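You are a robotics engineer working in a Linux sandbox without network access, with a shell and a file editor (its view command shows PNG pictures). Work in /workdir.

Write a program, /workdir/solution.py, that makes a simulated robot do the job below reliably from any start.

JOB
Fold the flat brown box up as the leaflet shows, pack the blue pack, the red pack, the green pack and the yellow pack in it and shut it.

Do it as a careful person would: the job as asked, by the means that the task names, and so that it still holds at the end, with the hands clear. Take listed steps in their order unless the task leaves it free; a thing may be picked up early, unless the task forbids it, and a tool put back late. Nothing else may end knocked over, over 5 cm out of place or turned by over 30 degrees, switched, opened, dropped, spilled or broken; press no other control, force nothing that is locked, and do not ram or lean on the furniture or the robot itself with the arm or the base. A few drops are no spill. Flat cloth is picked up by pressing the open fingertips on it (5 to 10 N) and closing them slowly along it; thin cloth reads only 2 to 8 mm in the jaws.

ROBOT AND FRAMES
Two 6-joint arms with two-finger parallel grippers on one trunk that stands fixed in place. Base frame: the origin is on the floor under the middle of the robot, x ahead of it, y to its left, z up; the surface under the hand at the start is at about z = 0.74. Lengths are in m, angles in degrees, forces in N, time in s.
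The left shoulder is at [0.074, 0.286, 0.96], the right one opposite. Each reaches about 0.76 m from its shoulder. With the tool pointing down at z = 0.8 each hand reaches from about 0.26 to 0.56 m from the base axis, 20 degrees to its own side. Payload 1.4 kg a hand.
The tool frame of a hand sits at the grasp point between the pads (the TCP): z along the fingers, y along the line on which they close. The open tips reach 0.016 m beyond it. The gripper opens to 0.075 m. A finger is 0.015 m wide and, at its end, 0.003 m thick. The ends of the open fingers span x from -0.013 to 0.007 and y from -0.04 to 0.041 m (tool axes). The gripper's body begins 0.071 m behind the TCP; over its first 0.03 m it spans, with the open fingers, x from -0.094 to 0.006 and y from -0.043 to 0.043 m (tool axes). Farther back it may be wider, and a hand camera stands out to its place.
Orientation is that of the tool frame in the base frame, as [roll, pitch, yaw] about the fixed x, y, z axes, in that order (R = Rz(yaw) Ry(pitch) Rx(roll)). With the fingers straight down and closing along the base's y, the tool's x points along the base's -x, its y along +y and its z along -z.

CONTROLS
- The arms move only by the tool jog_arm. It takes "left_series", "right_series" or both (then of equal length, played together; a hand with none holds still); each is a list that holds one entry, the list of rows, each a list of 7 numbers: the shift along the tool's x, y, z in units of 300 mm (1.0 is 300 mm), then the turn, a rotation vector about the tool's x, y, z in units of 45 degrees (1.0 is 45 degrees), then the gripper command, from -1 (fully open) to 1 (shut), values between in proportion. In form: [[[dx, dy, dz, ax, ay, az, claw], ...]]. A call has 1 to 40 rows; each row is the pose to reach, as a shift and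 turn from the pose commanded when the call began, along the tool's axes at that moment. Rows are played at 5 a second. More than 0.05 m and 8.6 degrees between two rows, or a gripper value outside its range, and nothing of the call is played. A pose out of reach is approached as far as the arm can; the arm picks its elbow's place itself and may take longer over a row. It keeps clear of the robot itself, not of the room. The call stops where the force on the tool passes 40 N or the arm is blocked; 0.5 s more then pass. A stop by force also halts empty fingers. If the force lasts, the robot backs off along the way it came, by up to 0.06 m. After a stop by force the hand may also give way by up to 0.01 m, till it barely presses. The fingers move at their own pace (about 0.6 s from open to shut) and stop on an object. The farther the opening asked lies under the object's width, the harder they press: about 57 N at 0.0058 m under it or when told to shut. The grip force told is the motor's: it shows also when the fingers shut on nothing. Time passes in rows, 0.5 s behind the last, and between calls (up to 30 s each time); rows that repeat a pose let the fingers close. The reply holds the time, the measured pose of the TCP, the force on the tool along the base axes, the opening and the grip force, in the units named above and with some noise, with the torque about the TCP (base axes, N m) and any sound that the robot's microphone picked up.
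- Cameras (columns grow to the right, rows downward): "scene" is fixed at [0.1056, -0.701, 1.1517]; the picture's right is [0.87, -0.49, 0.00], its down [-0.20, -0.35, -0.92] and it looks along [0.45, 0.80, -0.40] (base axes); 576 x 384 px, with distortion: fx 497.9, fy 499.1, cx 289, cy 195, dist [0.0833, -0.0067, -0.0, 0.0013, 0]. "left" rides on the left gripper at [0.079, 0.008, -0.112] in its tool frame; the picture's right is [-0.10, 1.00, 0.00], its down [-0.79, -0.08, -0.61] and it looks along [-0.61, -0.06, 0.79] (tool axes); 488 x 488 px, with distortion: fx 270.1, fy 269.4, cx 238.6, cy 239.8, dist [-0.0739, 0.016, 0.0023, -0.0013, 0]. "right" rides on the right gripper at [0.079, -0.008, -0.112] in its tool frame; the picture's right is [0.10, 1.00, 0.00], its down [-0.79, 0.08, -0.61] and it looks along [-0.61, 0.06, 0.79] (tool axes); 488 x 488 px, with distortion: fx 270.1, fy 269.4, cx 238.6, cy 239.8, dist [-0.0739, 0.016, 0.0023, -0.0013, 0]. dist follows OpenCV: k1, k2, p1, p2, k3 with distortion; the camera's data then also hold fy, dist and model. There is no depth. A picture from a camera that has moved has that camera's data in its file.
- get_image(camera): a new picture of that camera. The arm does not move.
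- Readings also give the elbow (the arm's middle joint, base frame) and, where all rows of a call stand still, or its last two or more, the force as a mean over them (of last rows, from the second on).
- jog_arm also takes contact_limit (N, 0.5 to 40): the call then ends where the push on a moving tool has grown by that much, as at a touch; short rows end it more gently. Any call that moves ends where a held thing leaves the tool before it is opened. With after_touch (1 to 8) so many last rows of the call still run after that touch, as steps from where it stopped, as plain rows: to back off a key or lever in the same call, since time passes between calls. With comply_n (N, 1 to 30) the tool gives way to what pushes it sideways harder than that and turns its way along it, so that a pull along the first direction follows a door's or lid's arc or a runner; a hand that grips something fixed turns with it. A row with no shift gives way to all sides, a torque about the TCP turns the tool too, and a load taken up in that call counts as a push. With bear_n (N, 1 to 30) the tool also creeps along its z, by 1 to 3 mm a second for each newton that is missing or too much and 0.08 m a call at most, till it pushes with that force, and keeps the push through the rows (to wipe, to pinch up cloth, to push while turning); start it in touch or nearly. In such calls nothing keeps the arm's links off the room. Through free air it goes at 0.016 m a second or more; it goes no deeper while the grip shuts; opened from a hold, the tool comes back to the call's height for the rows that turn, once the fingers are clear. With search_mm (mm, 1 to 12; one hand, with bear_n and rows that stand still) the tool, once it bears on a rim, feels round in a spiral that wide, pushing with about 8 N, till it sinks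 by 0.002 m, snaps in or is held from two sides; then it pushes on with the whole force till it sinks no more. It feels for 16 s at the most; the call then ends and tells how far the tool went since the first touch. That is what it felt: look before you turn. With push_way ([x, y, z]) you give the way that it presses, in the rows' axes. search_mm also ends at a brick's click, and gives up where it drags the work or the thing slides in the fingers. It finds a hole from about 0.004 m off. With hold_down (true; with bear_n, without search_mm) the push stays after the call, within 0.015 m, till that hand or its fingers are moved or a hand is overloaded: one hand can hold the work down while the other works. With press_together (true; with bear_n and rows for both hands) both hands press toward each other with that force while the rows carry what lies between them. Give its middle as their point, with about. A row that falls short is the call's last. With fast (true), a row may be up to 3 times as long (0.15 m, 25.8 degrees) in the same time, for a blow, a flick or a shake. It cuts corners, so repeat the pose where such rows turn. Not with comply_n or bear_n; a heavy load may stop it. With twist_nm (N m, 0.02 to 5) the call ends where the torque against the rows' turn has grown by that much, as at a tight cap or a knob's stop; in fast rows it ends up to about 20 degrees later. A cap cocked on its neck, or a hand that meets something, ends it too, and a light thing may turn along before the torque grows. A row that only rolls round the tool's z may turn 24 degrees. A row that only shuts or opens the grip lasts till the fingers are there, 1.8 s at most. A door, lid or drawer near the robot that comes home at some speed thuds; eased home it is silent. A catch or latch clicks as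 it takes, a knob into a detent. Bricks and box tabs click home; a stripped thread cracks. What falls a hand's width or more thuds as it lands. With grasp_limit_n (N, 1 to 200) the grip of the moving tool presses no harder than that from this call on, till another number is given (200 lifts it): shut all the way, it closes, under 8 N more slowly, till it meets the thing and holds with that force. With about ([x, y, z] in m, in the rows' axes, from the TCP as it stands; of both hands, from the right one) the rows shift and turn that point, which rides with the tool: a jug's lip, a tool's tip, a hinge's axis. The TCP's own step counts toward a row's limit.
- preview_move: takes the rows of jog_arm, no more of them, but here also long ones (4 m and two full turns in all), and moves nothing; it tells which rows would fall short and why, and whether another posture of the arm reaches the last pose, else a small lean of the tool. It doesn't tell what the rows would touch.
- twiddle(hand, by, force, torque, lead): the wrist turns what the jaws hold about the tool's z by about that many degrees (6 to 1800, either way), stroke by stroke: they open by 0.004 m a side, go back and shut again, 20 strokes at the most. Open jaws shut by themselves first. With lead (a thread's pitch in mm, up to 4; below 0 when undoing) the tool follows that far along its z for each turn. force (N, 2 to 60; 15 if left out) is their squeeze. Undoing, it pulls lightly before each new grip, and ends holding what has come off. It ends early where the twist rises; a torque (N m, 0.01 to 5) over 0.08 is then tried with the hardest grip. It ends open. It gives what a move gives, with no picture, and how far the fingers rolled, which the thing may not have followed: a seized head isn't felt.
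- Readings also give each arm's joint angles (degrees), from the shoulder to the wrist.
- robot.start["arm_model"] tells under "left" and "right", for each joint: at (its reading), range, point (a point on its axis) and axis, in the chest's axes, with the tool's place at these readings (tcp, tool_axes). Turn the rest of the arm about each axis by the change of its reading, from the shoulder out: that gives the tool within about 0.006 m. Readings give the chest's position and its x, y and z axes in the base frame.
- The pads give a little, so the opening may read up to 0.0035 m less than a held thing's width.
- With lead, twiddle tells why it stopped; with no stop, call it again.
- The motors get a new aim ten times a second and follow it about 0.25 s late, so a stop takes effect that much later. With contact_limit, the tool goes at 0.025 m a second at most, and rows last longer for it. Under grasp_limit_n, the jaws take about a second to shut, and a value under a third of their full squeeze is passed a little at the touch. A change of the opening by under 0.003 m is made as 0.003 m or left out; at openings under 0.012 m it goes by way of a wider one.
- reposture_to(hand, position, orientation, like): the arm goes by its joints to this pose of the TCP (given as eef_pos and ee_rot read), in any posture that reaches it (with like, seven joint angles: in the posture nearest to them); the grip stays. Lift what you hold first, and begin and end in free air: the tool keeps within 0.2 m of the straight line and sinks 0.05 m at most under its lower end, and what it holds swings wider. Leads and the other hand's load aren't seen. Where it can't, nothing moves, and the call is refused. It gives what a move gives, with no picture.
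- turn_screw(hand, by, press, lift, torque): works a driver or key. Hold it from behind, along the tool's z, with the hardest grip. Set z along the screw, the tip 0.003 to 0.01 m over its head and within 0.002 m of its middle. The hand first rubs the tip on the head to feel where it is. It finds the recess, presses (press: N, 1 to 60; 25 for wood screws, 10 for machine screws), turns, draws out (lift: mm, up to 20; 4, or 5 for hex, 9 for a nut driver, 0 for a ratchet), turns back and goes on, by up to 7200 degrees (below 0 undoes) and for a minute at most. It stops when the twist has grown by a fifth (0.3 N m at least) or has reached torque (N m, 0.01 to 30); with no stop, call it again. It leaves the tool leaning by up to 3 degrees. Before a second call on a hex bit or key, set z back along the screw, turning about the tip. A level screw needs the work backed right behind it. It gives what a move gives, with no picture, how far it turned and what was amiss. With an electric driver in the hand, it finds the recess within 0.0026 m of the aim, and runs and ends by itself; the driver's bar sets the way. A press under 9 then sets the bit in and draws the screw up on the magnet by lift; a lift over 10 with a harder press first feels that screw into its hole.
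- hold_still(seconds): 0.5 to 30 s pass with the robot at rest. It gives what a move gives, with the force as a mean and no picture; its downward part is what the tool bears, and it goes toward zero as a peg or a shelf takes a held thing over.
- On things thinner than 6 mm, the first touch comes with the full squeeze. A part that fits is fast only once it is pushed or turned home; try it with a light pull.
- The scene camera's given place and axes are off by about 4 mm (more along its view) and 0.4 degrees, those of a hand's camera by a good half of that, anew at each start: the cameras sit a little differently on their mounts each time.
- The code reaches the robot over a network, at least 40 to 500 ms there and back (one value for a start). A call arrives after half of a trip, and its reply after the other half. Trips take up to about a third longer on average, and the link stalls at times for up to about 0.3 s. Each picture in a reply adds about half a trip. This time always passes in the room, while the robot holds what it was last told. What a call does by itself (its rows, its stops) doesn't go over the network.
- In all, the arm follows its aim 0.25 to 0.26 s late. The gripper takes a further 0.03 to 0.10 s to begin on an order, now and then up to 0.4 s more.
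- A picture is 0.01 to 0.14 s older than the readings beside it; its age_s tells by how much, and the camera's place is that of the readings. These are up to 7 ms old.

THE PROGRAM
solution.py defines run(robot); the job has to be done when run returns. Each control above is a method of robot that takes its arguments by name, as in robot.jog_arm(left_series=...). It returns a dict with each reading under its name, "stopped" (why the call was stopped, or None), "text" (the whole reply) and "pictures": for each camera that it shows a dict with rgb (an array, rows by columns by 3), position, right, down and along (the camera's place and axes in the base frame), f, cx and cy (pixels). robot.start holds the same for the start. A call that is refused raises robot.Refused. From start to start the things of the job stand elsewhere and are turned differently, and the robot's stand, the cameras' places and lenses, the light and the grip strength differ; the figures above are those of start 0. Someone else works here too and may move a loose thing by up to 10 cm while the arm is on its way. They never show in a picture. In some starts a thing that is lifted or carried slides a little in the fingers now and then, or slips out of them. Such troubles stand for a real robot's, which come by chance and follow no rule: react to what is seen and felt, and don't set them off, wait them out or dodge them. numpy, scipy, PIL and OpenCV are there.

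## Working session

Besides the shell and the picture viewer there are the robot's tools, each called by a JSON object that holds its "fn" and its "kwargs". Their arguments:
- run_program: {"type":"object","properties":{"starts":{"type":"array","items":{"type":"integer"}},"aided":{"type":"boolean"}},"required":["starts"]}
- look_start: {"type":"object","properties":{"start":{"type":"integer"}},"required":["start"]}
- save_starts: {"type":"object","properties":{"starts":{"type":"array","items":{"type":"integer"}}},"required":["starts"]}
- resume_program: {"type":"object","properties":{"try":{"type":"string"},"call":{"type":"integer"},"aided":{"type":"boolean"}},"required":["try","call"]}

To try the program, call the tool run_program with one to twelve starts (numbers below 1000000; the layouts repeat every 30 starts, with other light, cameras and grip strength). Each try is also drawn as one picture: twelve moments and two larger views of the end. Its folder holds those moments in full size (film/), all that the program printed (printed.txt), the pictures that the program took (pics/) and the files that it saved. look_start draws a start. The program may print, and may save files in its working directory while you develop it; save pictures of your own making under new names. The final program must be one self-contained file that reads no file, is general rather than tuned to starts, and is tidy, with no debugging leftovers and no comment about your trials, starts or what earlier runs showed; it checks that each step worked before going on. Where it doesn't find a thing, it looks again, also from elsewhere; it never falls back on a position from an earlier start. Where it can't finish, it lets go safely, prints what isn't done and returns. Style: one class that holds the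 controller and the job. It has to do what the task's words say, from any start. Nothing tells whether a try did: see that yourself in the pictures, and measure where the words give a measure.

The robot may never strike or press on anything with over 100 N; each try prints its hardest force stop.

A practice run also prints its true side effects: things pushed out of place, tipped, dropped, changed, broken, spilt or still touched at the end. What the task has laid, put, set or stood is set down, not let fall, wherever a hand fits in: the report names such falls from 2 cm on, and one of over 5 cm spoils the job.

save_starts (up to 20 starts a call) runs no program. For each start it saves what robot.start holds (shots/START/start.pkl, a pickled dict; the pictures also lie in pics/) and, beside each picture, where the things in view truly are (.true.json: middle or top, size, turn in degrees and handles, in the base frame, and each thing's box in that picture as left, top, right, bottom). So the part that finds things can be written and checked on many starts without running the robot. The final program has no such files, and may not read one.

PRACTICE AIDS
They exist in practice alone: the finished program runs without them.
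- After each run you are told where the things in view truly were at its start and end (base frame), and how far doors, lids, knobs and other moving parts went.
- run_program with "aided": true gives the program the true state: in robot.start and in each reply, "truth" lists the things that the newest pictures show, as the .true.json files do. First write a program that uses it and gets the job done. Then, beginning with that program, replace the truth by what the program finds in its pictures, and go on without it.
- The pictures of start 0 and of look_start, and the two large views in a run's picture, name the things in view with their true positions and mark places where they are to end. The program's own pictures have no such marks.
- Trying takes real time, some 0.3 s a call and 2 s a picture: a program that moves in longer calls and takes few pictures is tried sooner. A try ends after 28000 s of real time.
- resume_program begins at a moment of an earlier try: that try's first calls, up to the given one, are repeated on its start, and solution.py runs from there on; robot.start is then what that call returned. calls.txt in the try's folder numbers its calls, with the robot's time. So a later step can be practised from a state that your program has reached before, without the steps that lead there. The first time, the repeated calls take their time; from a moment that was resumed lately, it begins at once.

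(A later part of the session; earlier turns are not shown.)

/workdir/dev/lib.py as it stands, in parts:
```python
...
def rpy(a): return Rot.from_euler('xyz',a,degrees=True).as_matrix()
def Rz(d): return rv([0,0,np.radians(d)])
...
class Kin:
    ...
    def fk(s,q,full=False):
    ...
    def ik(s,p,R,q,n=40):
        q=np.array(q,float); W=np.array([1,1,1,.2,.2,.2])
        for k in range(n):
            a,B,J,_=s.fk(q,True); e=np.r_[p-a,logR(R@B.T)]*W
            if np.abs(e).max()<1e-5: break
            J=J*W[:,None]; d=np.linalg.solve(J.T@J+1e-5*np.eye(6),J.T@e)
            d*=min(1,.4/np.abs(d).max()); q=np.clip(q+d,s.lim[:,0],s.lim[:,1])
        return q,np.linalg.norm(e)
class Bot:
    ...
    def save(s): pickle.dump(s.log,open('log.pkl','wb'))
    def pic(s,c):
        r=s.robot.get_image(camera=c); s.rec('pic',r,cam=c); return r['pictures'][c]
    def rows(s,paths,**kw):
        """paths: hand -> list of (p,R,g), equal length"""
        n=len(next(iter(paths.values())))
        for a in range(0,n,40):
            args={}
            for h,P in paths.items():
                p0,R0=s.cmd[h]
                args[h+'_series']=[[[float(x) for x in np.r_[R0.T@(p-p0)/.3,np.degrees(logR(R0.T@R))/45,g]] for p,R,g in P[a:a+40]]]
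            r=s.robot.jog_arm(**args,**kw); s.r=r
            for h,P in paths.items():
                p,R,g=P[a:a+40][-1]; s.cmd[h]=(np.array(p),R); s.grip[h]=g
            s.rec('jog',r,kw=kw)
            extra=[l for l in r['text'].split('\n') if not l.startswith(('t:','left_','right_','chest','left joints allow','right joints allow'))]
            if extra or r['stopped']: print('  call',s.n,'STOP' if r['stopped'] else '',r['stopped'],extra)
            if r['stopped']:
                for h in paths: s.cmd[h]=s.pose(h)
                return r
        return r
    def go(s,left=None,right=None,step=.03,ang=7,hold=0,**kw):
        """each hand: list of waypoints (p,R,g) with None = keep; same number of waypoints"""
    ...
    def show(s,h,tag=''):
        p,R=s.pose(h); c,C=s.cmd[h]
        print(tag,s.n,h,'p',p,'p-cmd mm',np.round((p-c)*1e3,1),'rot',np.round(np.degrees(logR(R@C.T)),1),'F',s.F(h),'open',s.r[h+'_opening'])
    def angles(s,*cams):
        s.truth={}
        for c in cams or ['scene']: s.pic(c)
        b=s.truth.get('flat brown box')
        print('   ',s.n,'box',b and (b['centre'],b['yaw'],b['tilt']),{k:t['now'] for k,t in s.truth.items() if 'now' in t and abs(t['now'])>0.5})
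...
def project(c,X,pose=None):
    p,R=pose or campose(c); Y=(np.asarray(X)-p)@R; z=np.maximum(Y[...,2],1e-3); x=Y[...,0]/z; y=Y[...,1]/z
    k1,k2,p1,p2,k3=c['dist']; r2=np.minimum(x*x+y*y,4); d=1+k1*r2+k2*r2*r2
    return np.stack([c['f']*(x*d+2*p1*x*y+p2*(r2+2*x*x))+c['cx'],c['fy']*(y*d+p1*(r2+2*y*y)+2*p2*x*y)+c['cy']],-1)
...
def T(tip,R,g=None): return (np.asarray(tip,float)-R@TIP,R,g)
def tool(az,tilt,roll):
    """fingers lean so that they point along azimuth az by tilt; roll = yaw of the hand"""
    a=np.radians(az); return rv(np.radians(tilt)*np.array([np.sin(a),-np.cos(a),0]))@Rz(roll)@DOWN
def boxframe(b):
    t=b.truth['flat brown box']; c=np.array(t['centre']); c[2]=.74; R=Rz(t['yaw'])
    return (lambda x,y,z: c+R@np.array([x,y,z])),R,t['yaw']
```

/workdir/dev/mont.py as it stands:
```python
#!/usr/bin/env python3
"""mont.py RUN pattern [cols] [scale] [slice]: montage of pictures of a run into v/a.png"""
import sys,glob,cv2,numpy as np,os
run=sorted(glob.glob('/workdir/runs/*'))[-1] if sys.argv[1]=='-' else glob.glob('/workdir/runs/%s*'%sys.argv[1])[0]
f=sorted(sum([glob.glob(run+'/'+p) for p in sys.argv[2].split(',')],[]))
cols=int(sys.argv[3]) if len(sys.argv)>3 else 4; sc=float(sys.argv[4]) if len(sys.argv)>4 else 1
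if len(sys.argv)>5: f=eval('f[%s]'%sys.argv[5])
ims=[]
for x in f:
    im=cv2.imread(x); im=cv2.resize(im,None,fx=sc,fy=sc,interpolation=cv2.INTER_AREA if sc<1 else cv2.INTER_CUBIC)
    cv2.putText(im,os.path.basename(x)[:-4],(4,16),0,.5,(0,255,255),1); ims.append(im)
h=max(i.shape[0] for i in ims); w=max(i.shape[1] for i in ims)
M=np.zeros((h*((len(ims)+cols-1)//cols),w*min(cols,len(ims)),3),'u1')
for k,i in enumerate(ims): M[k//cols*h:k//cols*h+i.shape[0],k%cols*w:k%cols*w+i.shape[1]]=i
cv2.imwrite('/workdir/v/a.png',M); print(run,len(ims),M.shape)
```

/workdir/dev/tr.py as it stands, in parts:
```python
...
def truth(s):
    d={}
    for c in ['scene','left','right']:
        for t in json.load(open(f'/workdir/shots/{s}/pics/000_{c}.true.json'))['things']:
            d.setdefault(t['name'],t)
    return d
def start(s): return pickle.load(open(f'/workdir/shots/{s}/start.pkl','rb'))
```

View /workdir/v/a.png

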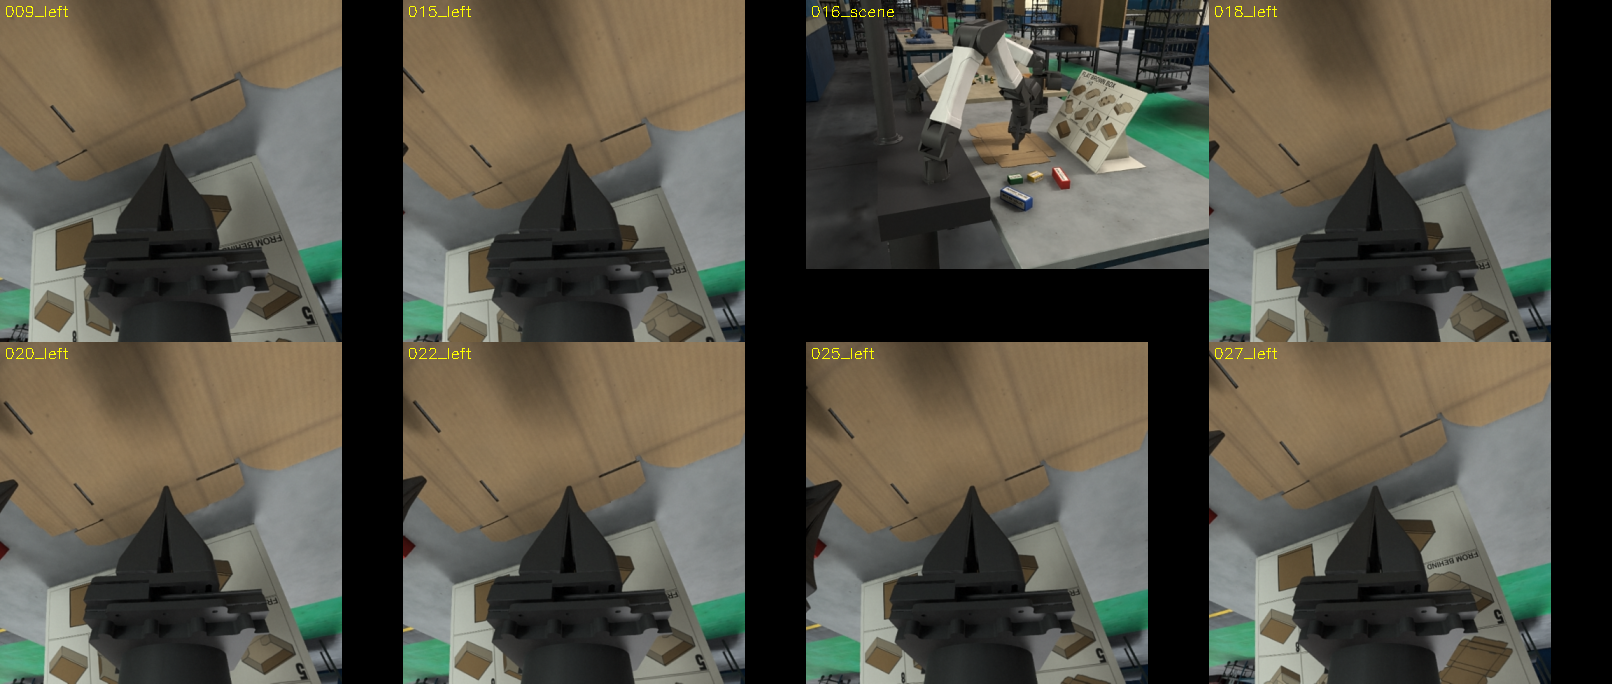

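```bash
cd /workdir/dev; cat > an3.py <<'E'
from lib import *; from tr import *
L=pickle.load(open('/workdir/runs/006_start14/log.pkl','rb')); st=start(14)
for e in L[1:8]: 
    if e['kind']=='jog': print(e['n'],e['r']['left_joint angles'],e['r']['left_eef_pos'],e['r']['left_elbow'])
k=Kin(st['arm_model']['left'],np.array(st['chest position']))
p,R,J,P=k.fk(np.radians([0,0,90,0,90,0]),True); print(p,R,P,J[3:].T,sep='\n')
for tilt in (-30,-20,-10,0,10,20,30,45,60):
  for roll in (0,90):
    ok=[]
    q=np.radians([0,40,90,40,90,roll]); 
    for r in np.arange(.1,.8,.01):
        q2,e=k.ik(*T([.06+r,.3,.745],tool(0,tilt,roll))[:2],np.radians([0,50,90,20,90,roll]),80)
        if e<1e-3: ok.append((r,np.degrees(q2).round()))
    print(tilt,roll,ok and (ok[0][0].round(2),ok[0][1],ok[-1][0].round(2),ok[-1][1]))
E
python3 an3.py
```

```text
2 [20.4, 64.5, 0.0, 27.8, 85.8, 89.9, 1.9] [0.4991, 0.135, 0.8817] [0.302, 0.2099, 1.074]
3 [20.4, 70.7, 0.0, 20.7, 87.6, 89.9, 1.4] [0.5056, 0.1332, 0.8598] [0.3121, 0.2061, 1.0471]
4 [20.4, 70.7, 0.0, 25.0, 83.4, 89.9, 1.4] [0.5081, 0.1322, 0.8412] [0.3121, 0.2061, 1.0471]
5 [20.4, 70.5, 0.0, 27.8, 81.0, 89.9, 1.4] [0.5086, 0.132, 0.831] [0.312, 0.2061, 1.0481]
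6 [20.3, 70.5, 0.0, 28.0, 80.7, 89.9, 1.4] [0.5088, 0.1322, 0.8302] [0.312, 0.2061, 1.0481]
7 [20.3, 70.5, 0.0, 28.1, 80.7, 89.9, 1.4] [0.5087, 0.1323, 0.83] [0.312, 0.2069, 1.048]
[0.5653 0.3003 1.2399]
[[ 0.     -0.0001  1.    ]
 [ 0.      1.      0.0001]
 [-1.      0.      0.    ]]
[[0.0601 0.3002 0.919 ]
 [0.08   0.3002 0.9599]
 [0.0801 0.3002 1.224 ]
 [0.3251 0.3002 1.2839]
 [0.399  0.3002 1.3234]
 [0.4344 0.3002 1.284 ]]
[[ 0.      0.     -1.    ]
 [-0.0001  1.      0.    ]
 [-0.0001  1.     -0.    ]
 [-0.0001  1.      0.    ]
 [-0.     -0.0001  1.    ]
 [-1.     -0.0001 -0.0001]]
-30 0 (np.float64(0.1), array([  0.,  34., 137.,  39.,  90.,   0.]), np.float64(0.34), array([ 0., 73., 53., 84., 90.,  0.]))
-30 90 (np.float64(0.1), array([-13.,  25., 145.,  39.,  96.,  79.]), np.float64(0.37), array([-5., 68., 57., 85., 93., 85.]))
-20 0 (np.float64(0.1), array([  0.,  24., 146.,  30.,  90.,   0.]), np.float64(0.4), array([ 0., 79., 33., 88., 90.,  0.]))
-20 90 (np.float64(0.1), array([-15.,  15., 154.,  30.,  95.,  76.]), np.float64(0.43), array([-5., 73., 42., 84., 92., 85.]))
-10 0 (np.float64(0.1), array([  0.,  13., 155.,  22.,  90.,   0.]), np.float64(0.44), array([ 0., 77., 34., 80., 90.,  0.]))
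-10 90 (np.float64(0.1), array([-18.,   4., 163.,  22.,  93.,  72.]), np.float64(0.48), array([-5., 76., 35., 80., 91., 85.]))
0 0 (np.float64(0.1), array([  0.,   1., 165.,  14.,  90.,   0.]), np.float64(0.49), array([ 0., 82., 20., 78., 90.,  0.]))
0 90 (np.float64(0.1), array([-24.,  -7., 172.,  15.,  90.,  66.]), np.float64(0.53), array([-5., 80., 26., 75., 90., 85.]))
10 0 (np.float64(0.1), array([  0., -12., 174.,   9.,  90.,   0.]), np.float64(0.53), array([ 0., 77., 31., 63., 90.,  0.]))
10 90 (np.float64(0.13), array([-24.,  -9., 175.,   5.,  86.,  66.]), np.float64(0.57), array([-5., 76., 33., 60., 89., 85.]))
20 0 (np.float64(0.15), array([  0.,  -9., 173.,  -5.,  90.,   0.]), np.float64(0.58), array([ 0., 82., 21., 57., 90.,  0.]))
20 90 (np.float64(0.18), array([-20.,  -1., 175., -13.,  83.,  71.]), np.float64(0.62), array([-4., 83., 23., 55., 88., 86.]))
30 0 (np.float64(0.19), array([  0.,  -3., 175., -22.,  90.,   0.]), np.float64(0.62), array([ 0., 79., 31., 41., 90.,  0.]))
30 90 (np.float64(0.23), array([-18.,  12., 174., -35.,  81.,  75.]), np.float64(0.66), array([-4., 84., 25., 41., 88., 86.]))
45 0 (np.float64(0.26), array([  0.,  19., 174., -58.,  90.,   0.]), np.float64(0.68), array([ 0., 81., 32., 22., 90.,  0.]))
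45 90 (np.float64(0.28), array([-16.,  38., 173., -75.,  79.,  78.]), np.float64(0.71), array([-4., 86., 29., 20., 87., 87.]))
60 0 (np.float64(0.34), array([  0.,  42., 165., -86.,  90.,   0.]), np.float64(0.73), array([ 0., 89., 28.,  4., 90.,  0.]))
60 90 (np.float64(0.1), array([-143.,   56.,  163.,   16.,   59.,  -69.]), np.float64(0.75), array([ -4., 101.,  11.,   8.,  86.,  88.]))
```

```bash
cd /workdir; python3 - <<'E'
s=open('dev/lib.py').read()
s=s.replace("""        for a in range(0,n,40):
            args={}
""","""        for h,P in paths.items():
            q=s.q(h)
            for i,(p,R,g) in enumerate(P):
                q,e=s.kin[h].ik(p,R,q)
                if e>1e-3: s.save(); raise RuntimeError('unreachable %s row %d %s %s'%(h,i,p,np.degrees(q).round()))
        for a in range(0,n,40):
            args={}
""")
open('dev/lib.py','w').write(s)
E
cat > solution.py <<'E'
import sys; sys.path.insert(0,'/workdir/dev')
from lib import *
def run(robot):
    sys.stdout=open('out.txt','w',buffering=1)
    b=Bot(robot); b.angles()
    B,RB,yaw=boxframe(b)
    Rr=tool(70,35,60); Rl=tool(0,30,-90)
    b.go(left=T(B(-.16,.04,.12),Rl,1),right=T(B(0,-.12,.12),Rr,1))
    b.go(left=T(B(-.16,.03,.02),Rl,1),right=T(B(0.02,-.055,.02),Rr,1),hold=2); b.show('left'); b.show('right')
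    for z in (0,-.01,-.02,-.03):
        b.go(left=T(B(-.16,.03,max(z,-.01)),Rl,1),right=T(B(0.02,-.055,z),Rr,1),hold=2,step=.005); b.show('left'); b.show('right')
    b.pic('left')
    for x in (.15,.14,.13,.12):
        b.go(left=T(B(-x,.03,-.006),Rl,1),hold=2,step=.005); b.show('left')
    b.angles('left','right')
    for z in (0.005,.015,.025):
        b.go(left=T(B(-.12,.03,z),Rl,1),hold=2,step=.005); b.show('left'); b.angles('left')
    for x in (.105,.09,.075,.06):
        b.go(left=T(B(-x,.03,.025),Rl,1),hold=2,step=.005); b.show('left'); b.angles('left')
        b.go(left=T(B(-.15,.03,.025),Rl,1),hold=2,step=.01); b.angles('left')
    b.save()
E
```

```text
(no output)
```

{"fn": "run_program", "kwargs": {"starts": [14], "aided": true}}

```text
start 14: the program ran to its end; ended at 44 s after 36 calls; force stops 0; side effects: none; picture: runs/007_start14/film.png
truly, at the start (base frame, m): flat brown box middle [0.405, 0.094, 0.741], turned -2.0 degrees; blue pack middle [0.277, -0.298, 0.755], turned -61.0 degrees; flat brown box inside top [0.405, 0.095, 0.743], turned -2.0 degrees; red pack middle [0.456, -0.223, 0.754], turned 81.0 degrees; green pack middle [0.317, -0.181, 0.75], turned 179.0 degrees; yellow pack middle [0.385, -0.183, 0.749], turned 22.0 degrees; flat brown box left side middle [0.285, 0.097, 0.741], turned to 0.0 degrees (shut 90.0, open 0.0); flat brown box left front ear middle [0.282, -0.002, 0.741], turned to -0.0 degrees (shut 90.0, open 0.0); flat brown box left back ear middle [0.289, 0.194, 0.741], turned to 0.0 degrees (shut 90.0, open 0.0); flat brown box front wall middle [0.402, -0.003, 0.741], turned to -0.0 degrees (shut 90.0, open 0.0); flat brown box wall top middle [0.401, -0.029, 0.741], turned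 to -0.0 degrees (shut 90.0, open 0.0); flat brown box inner wall middle [0.4, -0.054, 0.741], turned to 0.0 degrees (shut 90.0, open 0.0); flat brown box back wall middle [0.408, 0.19, 0.741], turned to -0.0 degrees (shut 90.0, open 0.0); flat brown box left lid wing middle [0.302, 0.288, 0.741], turned to 0.0 degrees (shut 90.0, open 0.0); flat brown box right side middle [0.524, 0.09, 0.741], turned to 0.0 degrees (shut 90.0, open 0.0); flat brown box right front ear middle [0.52, -0.009, 0.741], turned to -0.0 degrees (shut 90.0, open 0.0)
truly, at the end (base frame, m): flat brown box middle [0.405, 0.094, 0.741], turned -2.0 degrees; blue pack middle [0.277, -0.298, 0.755], turned -61.0 degrees; flat brown box inside top [0.405, 0.095, 0.743], turned -2.0 degrees; red pack middle [0.456, -0.223, 0.754], turned 81.0 degrees; green pack middle [0.317, -0.181, 0.75], turned 179.0 degrees; yellow pack middle [0.385, -0.183, 0.749], turned 22.0 degrees; flat brown box front wall middle [0.402, -0.003, 0.741], turned to -0.0 degrees (shut 90.0, open 0.0); flat brown box wall top middle [0.401, -0.029, 0.741], turned to -0.0 degrees (shut 90.0, open 0.0); flat brown box inner wall middle [0.4, -0.054, 0.741], turned to 0.0 degrees (shut 90.0, open 0.0); flat brown box left side middle [0.285, 0.097, 0.741], turned to 0.0 degrees (shut 90.0, open 0.0); flat brown box right front ear middle [0.52, -0.009, 0.741], turned to -0.0 degrees (shut 90.0, open 0.0); flat brown box left back ear middle [0.289, 0.194, 0.741], turned to 0.0 degrees (shut 90.0, open 0.0); flat brown box left front ear middle [0.282, -0.002, 0.741], turned to -0.0 degrees (shut 90.0, open 0.0); flat brown box right side middle [0.524, 0.09, 0.741], turned to 0.0 degrees (shut 90.0, open 0.0); flat brown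 box back wall middle [0.408, 0.19, 0.741], turned to -0.0 degrees (shut 90.0, open 0.0); flat brown box left lid wing middle [0.302, 0.288, 0.741], turned to 0.0 degrees (shut 90.0, open 0.0)
truly, parts that move: flat brown box left side turns from 90 (shut) to 0 (open) degrees: 0 at the start, 0 to 0 on the way, 0 at the end; flat brown box left front ear turns from 90 (shut) to 0 (open) degrees: -0 at the start, -0 to -0 on the way, -0 at the end; flat brown box left back ear turns from 90 (shut) to 0 (open) degrees: 0 at the start, 0 to 0 on the way, 0 at the end; flat brown box front wall turns from 90 (shut) to 0 (open) degrees: -0 at the start, -0 to -0 on the way, -0 at the end; flat brown box wall top turns from 90 (shut) to 0 (open) degrees: -0 at the start, -0 to -0 on the way, -0 at the end; flat brown box inner wall turns from 90 (shut) to 0 (open) degrees: 0 at the start, 0 to 0 on the way, 0 at the end; flat brown box back wall turns from 90 (shut) to 0 (open) degrees: -0 at the start, -0 to -0 on the way, -0 at the end; flat brown box left lid wing turns from 90 (shut) to 0 (open) degrees: 0 at the start, 0 to 0 on the way, 0 at the end
```

```bash
cd /workdir; ./o; dev/mont.py - 'pics/*.png' 5 .7 4:14
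```

```text
    1 box ([0.405, 0.094, 0.741], -2.0, 0) {}
  call 3  None ["left hand out of reach, approached as far as the arm can: row 3 (row 3: the arm would meet the robot's body; short by 0.005 m and 0.0 degrees)"]
 3 left p [0.2347 0.1362 0.8209] p-cmd mm [-3.4  6.6 47. ] rot [0.2 1.  0.6] F [ 0.3 -0.4 -0.2] open 0.0
 3 right p [ 0.3988 -0.0053  0.8114] p-cmd mm [-21.1 -35.   38.3] rot [-1.   1.8  0.5] F [-1.2 -0.3  0.4] open 0.0
  call 4  None ["left hand out of reach, approached as far as the arm can: row 1 (row 1: the arm would meet the robot's body; short by 0.004 m and 0.0 degrees)"]
 4 left p [0.2367 0.1315 0.8208] p-cmd mm [-1.4  1.9 66.9] rot [-1.   0.5  0.5] F [ 0.2 -0.5 -0.4] open 0.0
 4 right p [ 0.4039 -0.0015  0.8117] p-cmd mm [-16.  -31.2  58.6] rot [-0.2  0.8  0.1] F [-1.7 -1.   0.8] open 0.0
  call 5  None ["left hand out of reach, approached as far as the arm can: row 1 (row 1: the arm would meet the robot's body; short by 0.004 m and 0.0 degrees)"]
 5 left p [0.2367 0.1315 0.8208] p-cmd mm [-1.4  1.9 76.9] rot [-1.1  0.5  0.5] F [-0.1 -0.2  1. ] open 0.0
 5 right p [ 0.4041 -0.001   0.8077] p-cmd mm [-15.8 -30.7  64.6] rot [-0.3  1.   0.1] F [-1.9 -1.2  0.3] open 0.0
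 6 left p [0.2366 0.1316 0.8207] p-cmd mm [-1.5  2.  76.8] rot [-1.   0.5  0.5] F [0.22 0.08 1.02] open 0.0
 6 right p [0.4074 0.0016 0.8001] p-cmd mm [-12.5 -28.1  67. ] rot [-0.   0.5  0.1] F [-0.94 -0.94  0.66] open 0.0
 7 left p [0.2365 0.1317 0.8206] p-cmd mm [-1.6  2.1 76.7] rot [-1.   0.5  0.5] F [ 0.11 -0.17  0.49] open 0.0
 7 right p [0.4097 0.0034 0.7927] p-cmd mm [-10.2 -26.3  69.6] rot [0.2 0.1 0.1] F [-0.77 -0.52  0.7 ] open 0.0
 9 left p [0.2427 0.1364 0.8215] p-cmd mm [-5.4  7.2 73.6] rot [-0.   0.5  0.2] F [-0.56  0.52  0.16] open 0.0
 10 left p [0.2527 0.1388 0.8225] p-cmd mm [-5.4  9.9 74.6] rot [0.4 0.1 0.4] F [-0.49  0.72  0.44] open 0.0
 11 left p [0.2641 0.1392 0.8236] p-cmd mm [-4.  10.7 75.7] rot [ 0.7 -0.2  0.5] F [-1.06  0.88  0.61] open 0.0
 12 left p [0.2727 0.1383 0.8231] p-cmd mm [-5.4 10.1 75.2] rot [ 0.6 -0.2  0.5] F [-0.98  1.27  0.42] open 0.0
    14 box ([0.405, 0.094, 0.741], -2.0, 0) {}
 15 left p [0.2734 0.1383 0.827 ] p-cmd mm [-4.7 10.1 68.1] rot [1.1 0.2 0.5] F [-0.25  0.06 -1.06] open 0.0
    16 box ([0.405, 0.094, 0.741], -2.0, 0) {}
 17 left p [0.2739 0.1379 0.8379] p-cmd mm [-4.2  9.7 69. ] rot [1.1 0.2 0.5] F [-0.02 -0.04 -1.06] open 0.0
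    18 box ([0.405, 0.094, 0.741], -2.0, 0) {}
 19 left p [0.2734 0.1381 0.8467] p-cmd mm [-4.7  9.9 67.8] rot [1.4 0.3 0.4] F [-0.12 -0.07 -1.2 ] open 0.0
    20 box ([0.405, 0.094, 0.741], -2.0, 0) {}
 21 left p [0.286  0.1399 0.8504] p-cmd mm [-7.1 12.3 71.5] rot [1.2 0.2 0.5] F [-0.82  0.51 -0.43] open 0.0
    22 box ([0.405, 0.094, 0.741], -2.0, 0) {}
    24 box ([0.405, 0.094, 0.741], -2.0, 0) {}
 25 left p [0.303  0.1363 0.8533] p-cmd mm [-5.1  9.2 74.4] rot [0.8 0.  0.5] F [-1.43  0.99  0.28] open 0.0
    26 box ([0.405, 0.094, 0.741], -2.0, 0) {}
    28 box ([0.405, 0.094, 0.741], -2.0, 0) {}
 29 left p [0.316  0.1365 0.8549] p-cmd mm [-7.1  9.9 76. ] rot [0.7 0.  0.5] F [-0.83  0.64  0.17] open 0.0
    30 box ([0.405, 0.094, 0.741], -2.0, 0) {}
    32 box ([0.405, 0.094, 0.741], -2.0, 0) {}
 33 left p [0.3317 0.1364 0.854 ] p-cmd mm [-6.4 10.3 75.1] rot [0.7 0.1 0.6] F [-1.07  0.35 -0.05] open 0.0
    34 box ([0.405, 0.094, 0.741], -2.0, 0) {}
    36 box ([0.405, 0.094, 0.741], -2.0, 0) {}
/workdir/runs/007_start14 10 (684, 1710, 3)
```

View /workdir/v/a.png

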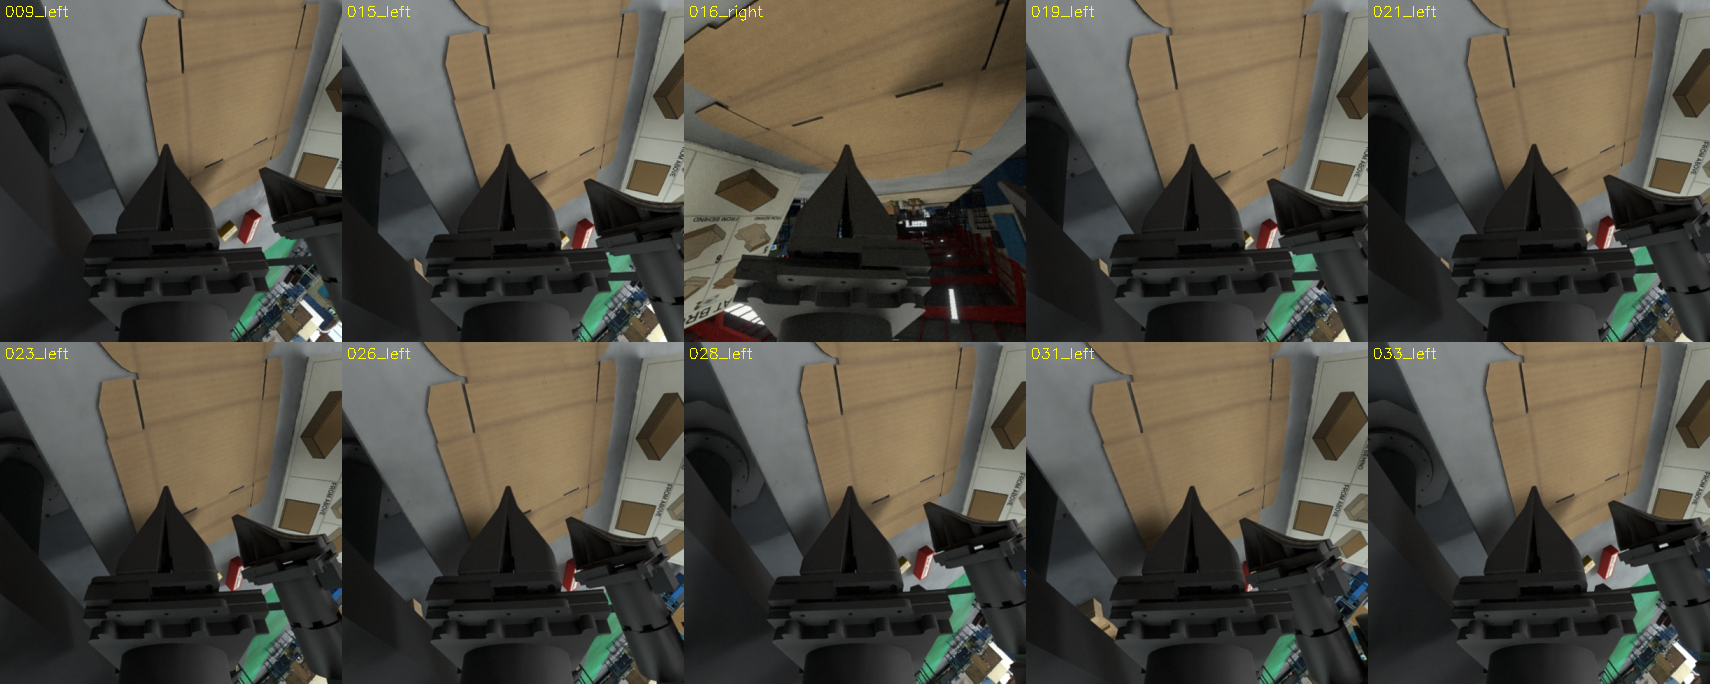

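```bash
cd /workdir; python3 - <<'E'
s=open('dev/lib.py').read()
s=s.replace("""            if r['stopped']:
""","""            if any('out of reach' in l for l in extra): s.save(); raise RuntimeError(extra)
            if r['stopped']:
""")
open('dev/lib.py','w').write(s)
E
```

```text
(no output)
```

{"fn": "run_program", "kwargs": {"starts": [2], "aided": true}}

```text
start 2: the program ran to its end; ended at 56 s after 36 calls; force stops 0; side effects: kit box is still touched; picture: runs/008_start2/film.png
truly, at the start (base frame, m): flat brown box middle [0.476, 0.093, 0.741], turned -10.0 degrees; blue pack middle [0.39, -0.184, 0.755], turned -106.0 degrees; flat brown box inside top [0.476, 0.094, 0.743], turned -10.0 degrees; red pack middle [0.357, -0.336, 0.754], turned -83.0 degrees; green pack middle [0.598, -0.235, 0.75], turned -100.0 degrees; yellow pack middle [0.592, -0.311, 0.749], turned -106.0 degrees; flat brown box left front ear middle [0.342, 0.015, 0.741], turned to -0.0 degrees (shut 90.0, open 0.0); flat brown box left side middle [0.359, 0.113, 0.741], turned to 0.0 degrees (shut 90.0, open 0.0); flat brown box left back ear middle [0.375, 0.207, 0.741], turned to 0.0 degrees (shut 90.0, open 0.0); flat brown box front wall middle [0.46, -0.003, 0.741], turned to -0.0 degrees (shut 90.0, open 0.0); flat brown box wall top middle [0.455, -0.028, 0.741], turned to -0.0 degrees (shut 90.0, open 0.0); flat brown box inner wall middle [0.451, -0.053, 0.741], turned to 0.0 degrees (shut 90.0, open 0.0); flat brown box back wall middle [0.492, 0.188, 0.741], turned to -0.0 degrees (shut 90.0, open 0.0); flat brown box left lid wing middle [0.401, 0.299, 0.741], turned to 0.0 degrees (shut 90.0, open 0.0); flat brown box right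 front ear middle [0.577, -0.025, 0.741], turned to -0.0 degrees (shut 90.0, open 0.0); flat brown box right side middle [0.593, 0.072, 0.741], turned to 0.0 degrees (shut 90.0, open 0.0)
truly, at the end (base frame, m): flat brown box middle [0.483, 0.1, 0.741], turned -9.0 degrees; blue pack middle [0.39, -0.184, 0.755], turned -106.0 degrees; flat brown box inside top [0.484, 0.102, 0.743], turned -9.0 degrees; red pack middle [0.357, -0.336, 0.754], turned -83.0 degrees; green pack middle [0.598, -0.235, 0.75], turned -100.0 degrees; yellow pack middle [0.592, -0.311, 0.749], turned -106.0 degrees; flat brown box front wall middle [0.469, 0.005, 0.742], turned to 0.0 degrees (shut 90.0, open 0.0); flat brown box left side middle [0.366, 0.119, 0.742], turned to 0.0 degrees (shut 90.0, open 0.0); flat brown box wall top middle [0.465, -0.021, 0.742], turned to -0.0 degrees (shut 90.0, open 0.0); flat brown box inner wall middle [0.461, -0.046, 0.742], turned to -0.0 degrees (shut 90.0, open 0.0); flat brown box left back ear middle [0.381, 0.214, 0.742], turned to 0.0 degrees (shut 90.0, open 0.0); flat brown box right front ear middle [0.586, -0.016, 0.742], turned to 0.0 degrees (shut 90.0, open 0.0); flat brown box right side middle [0.601, 0.082, 0.742], turned to 0.0 degrees (shut 90.0, open 0.0); flat brown box left front ear middle [0.351, 0.02, 0.742], turned to 0.0 degrees (shut 90.0, open 0.0); flat brown box back wall middle [0.498, 0.196, 0.741], turned to -0.0 degrees (shut 90.0, open 0.0); flat brown box left lid wing middle [0.405, 0.306, 0.742], turned to 0.0 degrees (shut 90.0, open 0.0)
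truly, parts that move: flat brown box left front ear turns from 90 (shut) to 0 (open) degrees: -0 at the start, -0 to -0 on the way, 0 at the end; flat brown box left side turns from 90 (shut) to 0 (open) degrees: 0 at the start, 0 to 0 on the way, 0 at the end; flat brown box left back ear turns from 90 (shut) to 0 (open) degrees: 0 at the start, 0 to 0 on the way, 0 at the end; flat brown box front wall turns from 90 (shut) to 0 (open) degrees: -0 at the start, -0 to -0 on the way, 0 at the end; flat brown box wall top turns from 90 (shut) to 0 (open) degrees: -0 at the start, -0 to -0 on the way, -0 at the end; flat brown box inner wall turns from 90 (shut) to 0 (open) degrees: 0 at the start, 0 to 0 on the way, -0 at the end; flat brown box back wall turns from 90 (shut) to 0 (open) degrees: -0 at the start, -0 to -0 on the way, -0 at the end; flat brown box left lid wing turns from 90 (shut) to 0 (open) degrees: 0 at the start, 0 to 0 on the way, 0 at the end
```

```bash
cd /workdir; ./o; dev/mont.py - 'pics/*.png' 5 .7 4:14
```

```text
    1 box ([0.476, 0.093, 0.741], -10.0, 0) {}
 3 left p [0.3175 0.1483 0.7764] p-cmd mm [ 1.9 -2.   2.5] rot [-0.7  0.4 -0.3] F [0.35 0.04 0.74] open 0.0
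 3 right p [0.4787 0.0215 0.7764] p-cmd mm [-4.3 -5.2  3.3] rot [0.1 0.9 0.3] F [-1.93 -1.3   0.3 ] open 0.0
 4 left p [0.3186 0.1467 0.757 ] p-cmd mm [ 3.  -3.6  3.1] rot [-0.8  0.3 -0.3] F [ 0.31 -0.17  0.89] open 0.0
 4 right p [0.4822 0.0241 0.7614] p-cmd mm [-0.8 -2.6  8.3] rot [0.5 0.4 0.3] F [-0.86 -0.86  0.61] open 0.0
 5 left p [0.3178 0.1474 0.7492] p-cmd mm [ 2.2 -2.9  5.3] rot [-0.4  0.2 -0.4] F [-1.02 -0.35  3.48] open 0.0
 5 right p [0.4832 0.0251 0.7527] p-cmd mm [ 0.2 -1.6  9.6] rot [0.6 0.2 0.4] F [-0.69 -0.92  0.28] open 0.0
 6 left p [0.3178 0.1475 0.7492] p-cmd mm [ 2.2 -2.8  5.3] rot [-0.4  0.1 -0.4] F [-1.66 -0.52  3.97] open 0.0
 6 right p [0.4856 0.0271 0.7502] p-cmd mm [ 2.6  0.4 17.1] rot [ 1.1 -0.4  0.2] F [-2.23 -1.98  3.61] open 0.0
 7 left p [0.3179 0.1475 0.7492] p-cmd mm [ 2.3 -2.8  5.3] rot [-0.4  0.1 -0.4] F [-1.66 -0.39  3.65] open 0.0
 7 right p [0.4908 0.031  0.7492] p-cmd mm [ 7.8  4.3 26.1] rot [ 1.9 -1.4  0.1] F [-2.85 -2.69  6.62] open 0.0
 9 left p [0.3229 0.1495 0.7493] p-cmd mm [-2.6  0.9  1.4] rot [-0.3 -0.1  0.2] F [-1.48  0.42  1.38] open 0.0
 10 left p [0.3336 0.147  0.7509] p-cmd mm [-1.7  0.1  3. ] rot [-0.4 -0.7  0.3] F [-0.78  0.32  0.86] open 0.0
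 11 left p [0.345 0.145 0.752] p-cmd mm [-0.2 -0.1  4.1] rot [-0.4 -1.   0.4] F [-1.23  0.37  1.  ] open 0.0
 12 left p [0.3553 0.143  0.7522] p-cmd mm [ 0.3 -0.4  4.3] rot [-0.4 -1.   0.4] F [-0.88  0.59  0.6 ] open 0.0
    14 box ([0.482, 0.098, 0.741], -9.0, 0) {}
 15 left p [0.3522 0.1461 0.7525] p-cmd mm [-2.8  2.7 -6.4] rot [0.7 0.  0.3] F [ 0.09 -0.08 -0.71] open 0.0
    16 box ([0.482, 0.099, 0.741], -9.0, 0) {}
 17 left p [0.35   0.1486 0.762 ] p-cmd mm [-5.   5.2 -6.9] rot [1.2 0.6 0.3] F [-0.03  0.11 -1.47] open 0.0
    18 box ([0.482, 0.099, 0.741], -9.0, 0) {}
 19 left p [0.3494 0.1489 0.7707] p-cmd mm [-5.6  5.5 -8.2] rot [1.2 0.6 0.3] F [ 0.16 -0.28 -1.05] open 0.0
    20 box ([0.482, 0.099, 0.741], -9.0, 0) {}
 21 left p [0.3671 0.1418 0.7793] p-cmd mm [-2.7  1.   0.4] rot [ 0.  -0.6  0.4] F [-0.9   0.27  0.25] open 0.0
    22 box ([0.482, 0.099, 0.741], -9.0, 0) {}
    24 box ([0.483, 0.099, 0.742], -9.0, 0) {}
 25 left p [0.3825 0.1371 0.7827] p-cmd mm [-2.1 -1.1  3.8] rot [-0.3 -1.   0.4] F [-0.95  0.71  0.34] open 0.0
    26 box ([0.483, 0.099, 0.741], -9.0, 0) {}
    28 box ([0.483, 0.099, 0.741], -9.0, 0) {}
 29 left p [0.3981 0.1353 0.7829] p-cmd mm [-1.2 -0.3  4. ] rot [-0.3 -1.   0.4] F [-0.95  0.66  0.51] open 0.0
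    30 box ([0.483, 0.1, 0.741], -9.0, 0) {}
    32 box ([0.483, 0.1, 0.741], -9.0, 0) {}
 33 left p [0.4132 0.1325 0.7832] p-cmd mm [-0.9 -0.5  4.3] rot [-0.3 -1.1  0.4] F [-1.03  0.92  0.85] open 0.0
    34 box ([0.483, 0.1, 0.741], -9.0, 0) {}
    36 box ([0.483, 0.1, 0.741], -9.0, 0) {}
/workdir/runs/008_start2 10 (684, 1710, 3)
```

View /workdir/v/a.png

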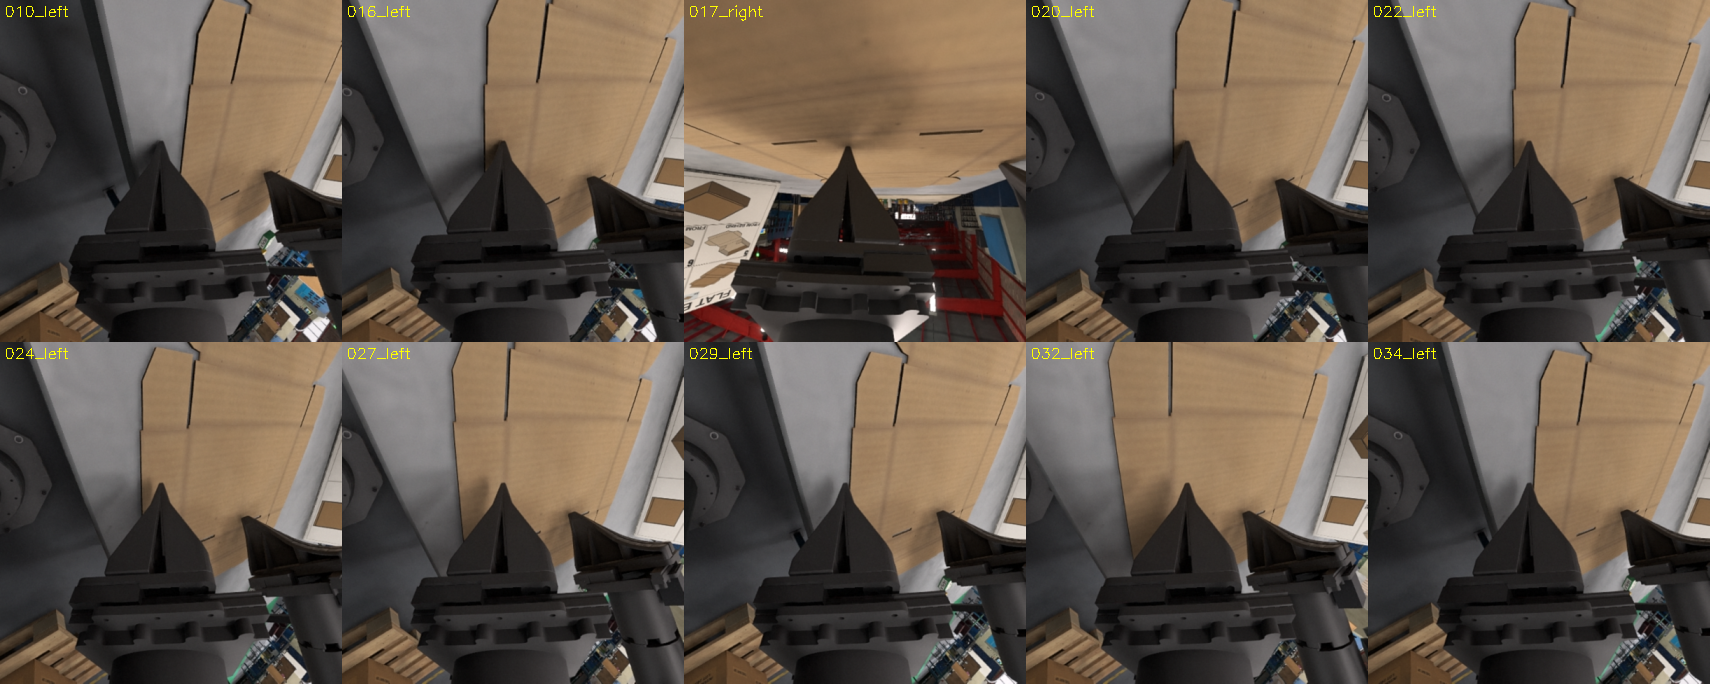

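```bash
cd /workdir/dev; cat > an4.py <<'E'
from lib import *; from tr import *
for run,s in (('004_start14',14),('008_start2',2),('005_start0',0)):
  L=pickle.load(open('/workdir/runs/%s/log.pkl'%run,'rb')); st=start(s)
  for h in H:
    k=Kin(st['arm_model'][h],np.array(st['chest position'])); D=[];TAU=[];G=[]
    for e in L:
        if e['kind']!='jog' or h+'_mean force' not in e['r']: continue
        r=e['r']; q=np.radians(np.array(r[h+'_joint angles'])[IDX]); p,R,J,P=k.fk(q,True)
        qc,_=k.ik(*e['cmd'][h],q); qm,_=k.ik(np.array(r[h+'_eef_pos']),rpy(r[h+'_ee_rot']),q)
        D.append(qm-qc); TAU.append(J.T@np.r_[r[h+'_mean force'],r[h+'_torque']])
    D=np.array(D);TAU=np.array(TAU)
    print(run,h,len(D))
    fit=np.array([np.polyfit(D[:,j],TAU[:,j],1) for j in range(6)]); print('  kp',fit[:,0].round(1),'zero deg',np.degrees(-fit[:,1]/fit[:,0]).round(2),'res',np.array([np.std(TAU[:,j]-np.polyval(fit[j],D[:,j])) for j in range(6)]).round(3),'tau std',TAU.std(0).round(2))
    if run[:3]=='008':
        for d,t in list(zip(D,TAU))[:9]: print('    ',np.degrees(d).round(1),t.round(2))
E
python3 an4.py
```

```text
004_start14 left 24
  kp [ 11.   -5.4  22.3 -11.5   0.    1.1] zero deg [-0.12  0.5  -0.07  0.27 19.27 -0.52] res [0.079 0.152 0.228 0.284 0.043 0.039] tau std [0.11 0.19 0.48 0.32 0.04 0.04]
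004_start14 right 24
  kp [  7.9  -6.3  25.7 -11.2  -0.1   2.4] zero deg [ 0.04  0.28 -0.01  0.46  4.18  0.24] res [0.094 0.174 0.192 0.266 0.048 0.034] tau std [0.11 0.21 0.47 0.3  0.05 0.04]
008_start2 left 20
  kp [-7.5 13.  23.8 -6.   1.   4.4] zero deg [ 0.43  0.29  0.14  0.32 -1.11 -0.01] res [0.131 0.248 0.116 0.099 0.088 0.017] tau std [0.14 0.34 0.28 0.13 0.09 0.04]
     [-0.5 -0.7 -0.4  0.7 -1.  -0.5] [-0.04 -0.2  -0.19 -0.05  0.07 -0.05]
     [-0.4 -0.7 -0.7  0.9 -1.  -0.4] [ 0.02 -0.3  -0.28 -0.11  0.07 -0.05]
     [-0.2 -1.3 -0.5  1.5 -0.6 -0.4] [ 0.24 -0.8  -0.29 -0.05  0.18 -0.05]
     [-0.2 -1.3 -0.5  1.4 -0.5 -0.4] [ 0.39 -0.88 -0.24 -0.02  0.08 -0.01]
     [-0.2 -1.3 -0.5  1.4 -0.5 -0.4] [ 0.37 -0.78 -0.15  0.01  0.11 -0.04]
     [ 0.2 -0.7  0.7 -0.1  0.   0.5] [ 0.1  -0.1   0.37  0.2   0.03  0.04]
     [ 0.4 -0.9  0.8 -0.5  0.5  0.6] [ 0.01 -0.12  0.16  0.07  0.06  0.04]
     [ 0.3 -0.9  0.7 -0.6  0.7  0.5] [ 0.08 -0.09  0.3   0.14  0.06  0.04]
     [ 0.3 -0.9  0.6 -0.5  0.6  0.5] [-0.05 -0.01  0.3   0.13  0.08  0.04]
008_start2 right 20
  kp [-63.4  92.5  49.9   6.3  51.8   8.1] zero deg [-0.47 -1.29  0.3  -2.17 -0.75 -0.45] res [0.107 0.21  0.133 0.079 0.054 0.023] tau std [0.12 0.91 0.37 0.08 0.07 0.03]
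     [-0.5 -1.1  1.2  0.8 -0.9 -0.4] [ 0.14  0.29  0.73  0.51 -0.07 -0.  ]
     [-0.4 -1.3  0.5  1.  -0.9 -0.4] [-0.07 -0.06  0.25  0.23 -0.03  0.02]
     [-0.4 -1.3  0.3  1.  -0.9 -0.4] [-0.11  0.09  0.32  0.23  0.   -0.04]
     [-0.4 -2.2  0.3  1.  -0.9 -0.2] [-0.1  -1.21  0.01  0.39 -0.16  0.08]
     [-0.4 -2.9 -0.   0.7 -1.   0. ] [-0.22 -2.61 -0.59  0.3  -0.22  0.09]
     [-0.4 -2.9 -0.1  0.6 -1.1 -0.1] [-0.17 -2.53 -0.41  0.4  -0.22  0.1 ]
     [-0.3 -2.9 -0.   0.5 -1.  -0. ] [-0.11 -2.12 -0.29  0.4  -0.2   0.05]
     [-0.3 -2.9 -0.1  0.6 -0.9  0. ] [-0.23 -2.46 -0.46  0.33 -0.2   0.1 ]
     [-0.3 -2.8 -0.2  0.6 -0.9  0. ] [ 0.   -2.33 -0.53  0.25 -0.28  0.08]
005_start0 left 7
  kp [-10.2 -11.6  28.5   3.3  10.7  -1.5] zero deg [ 0.13  0.23 -0.05 -0.29 -0.06  0.43] res [0.08  0.11  0.102 0.238 0.041 0.037] tau std [0.09 0.2  0.37 0.24 0.07 0.04]
005_start0 right 7
  kp [ -0.3  -5.8  25.8 -35.8 -23.4  -1.2] zero deg [ 0.96  0.22  0.07 -0.45  0.49  0.71] res [0.035 0.026 0.063 0.182 0.034 0.045] tau std [0.04 0.08 0.37 0.25 0.05 0.05]
```

```bash
cd /workdir/dev; cat > an5.py <<'E'
from lib import *; from tr import *; import cv2
def ortho(c,cen,yaw,pose=None,res=.0005,z=.743):
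    u,v=np.meshgrid(np.arange(-.2,.32,res),np.arange(-.16,.16,res))
    X=np.stack([v,u,0*u],-1)@Rz(yaw).T+[cen[0],cen[1],z]
    uv=project(c,X,pose).astype('f4'); return cv2.remap(c['rgb'][...,::-1],uv[...,0],uv[...,1],cv2.INTER_CUBIC)
if __name__=='__main__':
    L=pickle.load(open('/workdir/runs/004_start14/log.pkl','rb')); P=[e['r']['pictures']['left'] for e in L if e['kind']=='pic' and e['cam']=='left']
    ims=[ortho(P[i],[.405,.094],-1.6) for i in (11,5)]+[ortho(start(s)['pictures']['scene'],truth(s)['flat brown box']['centre'],truth(s)['flat brown box']['yaw']) for s in (20,13)]
    for im in ims:
        for x in (-.0965,.0965): cv2.line(im,(0,int((x+.16)/.0005)),(2000,int((x+.16)/.0005)),(255,0,0))
        for y in (-.17,-.126,-.119,-.074,.074,.119,.257,.2935): cv2.line(im,(int((y+.2)/.0005),0),(int((y+.2)/.0005),900),(255,0,0))
    cv2.imwrite('/workdir/v/a.png',cv2.resize(np.vstack([np.hstack(ims[:2]),np.hstack(ims[2:])]),None,fx=.8,fy=.8,interpolation=cv2.INTER_AREA))
E
python3 an5.py
```

```text
(no output)
```

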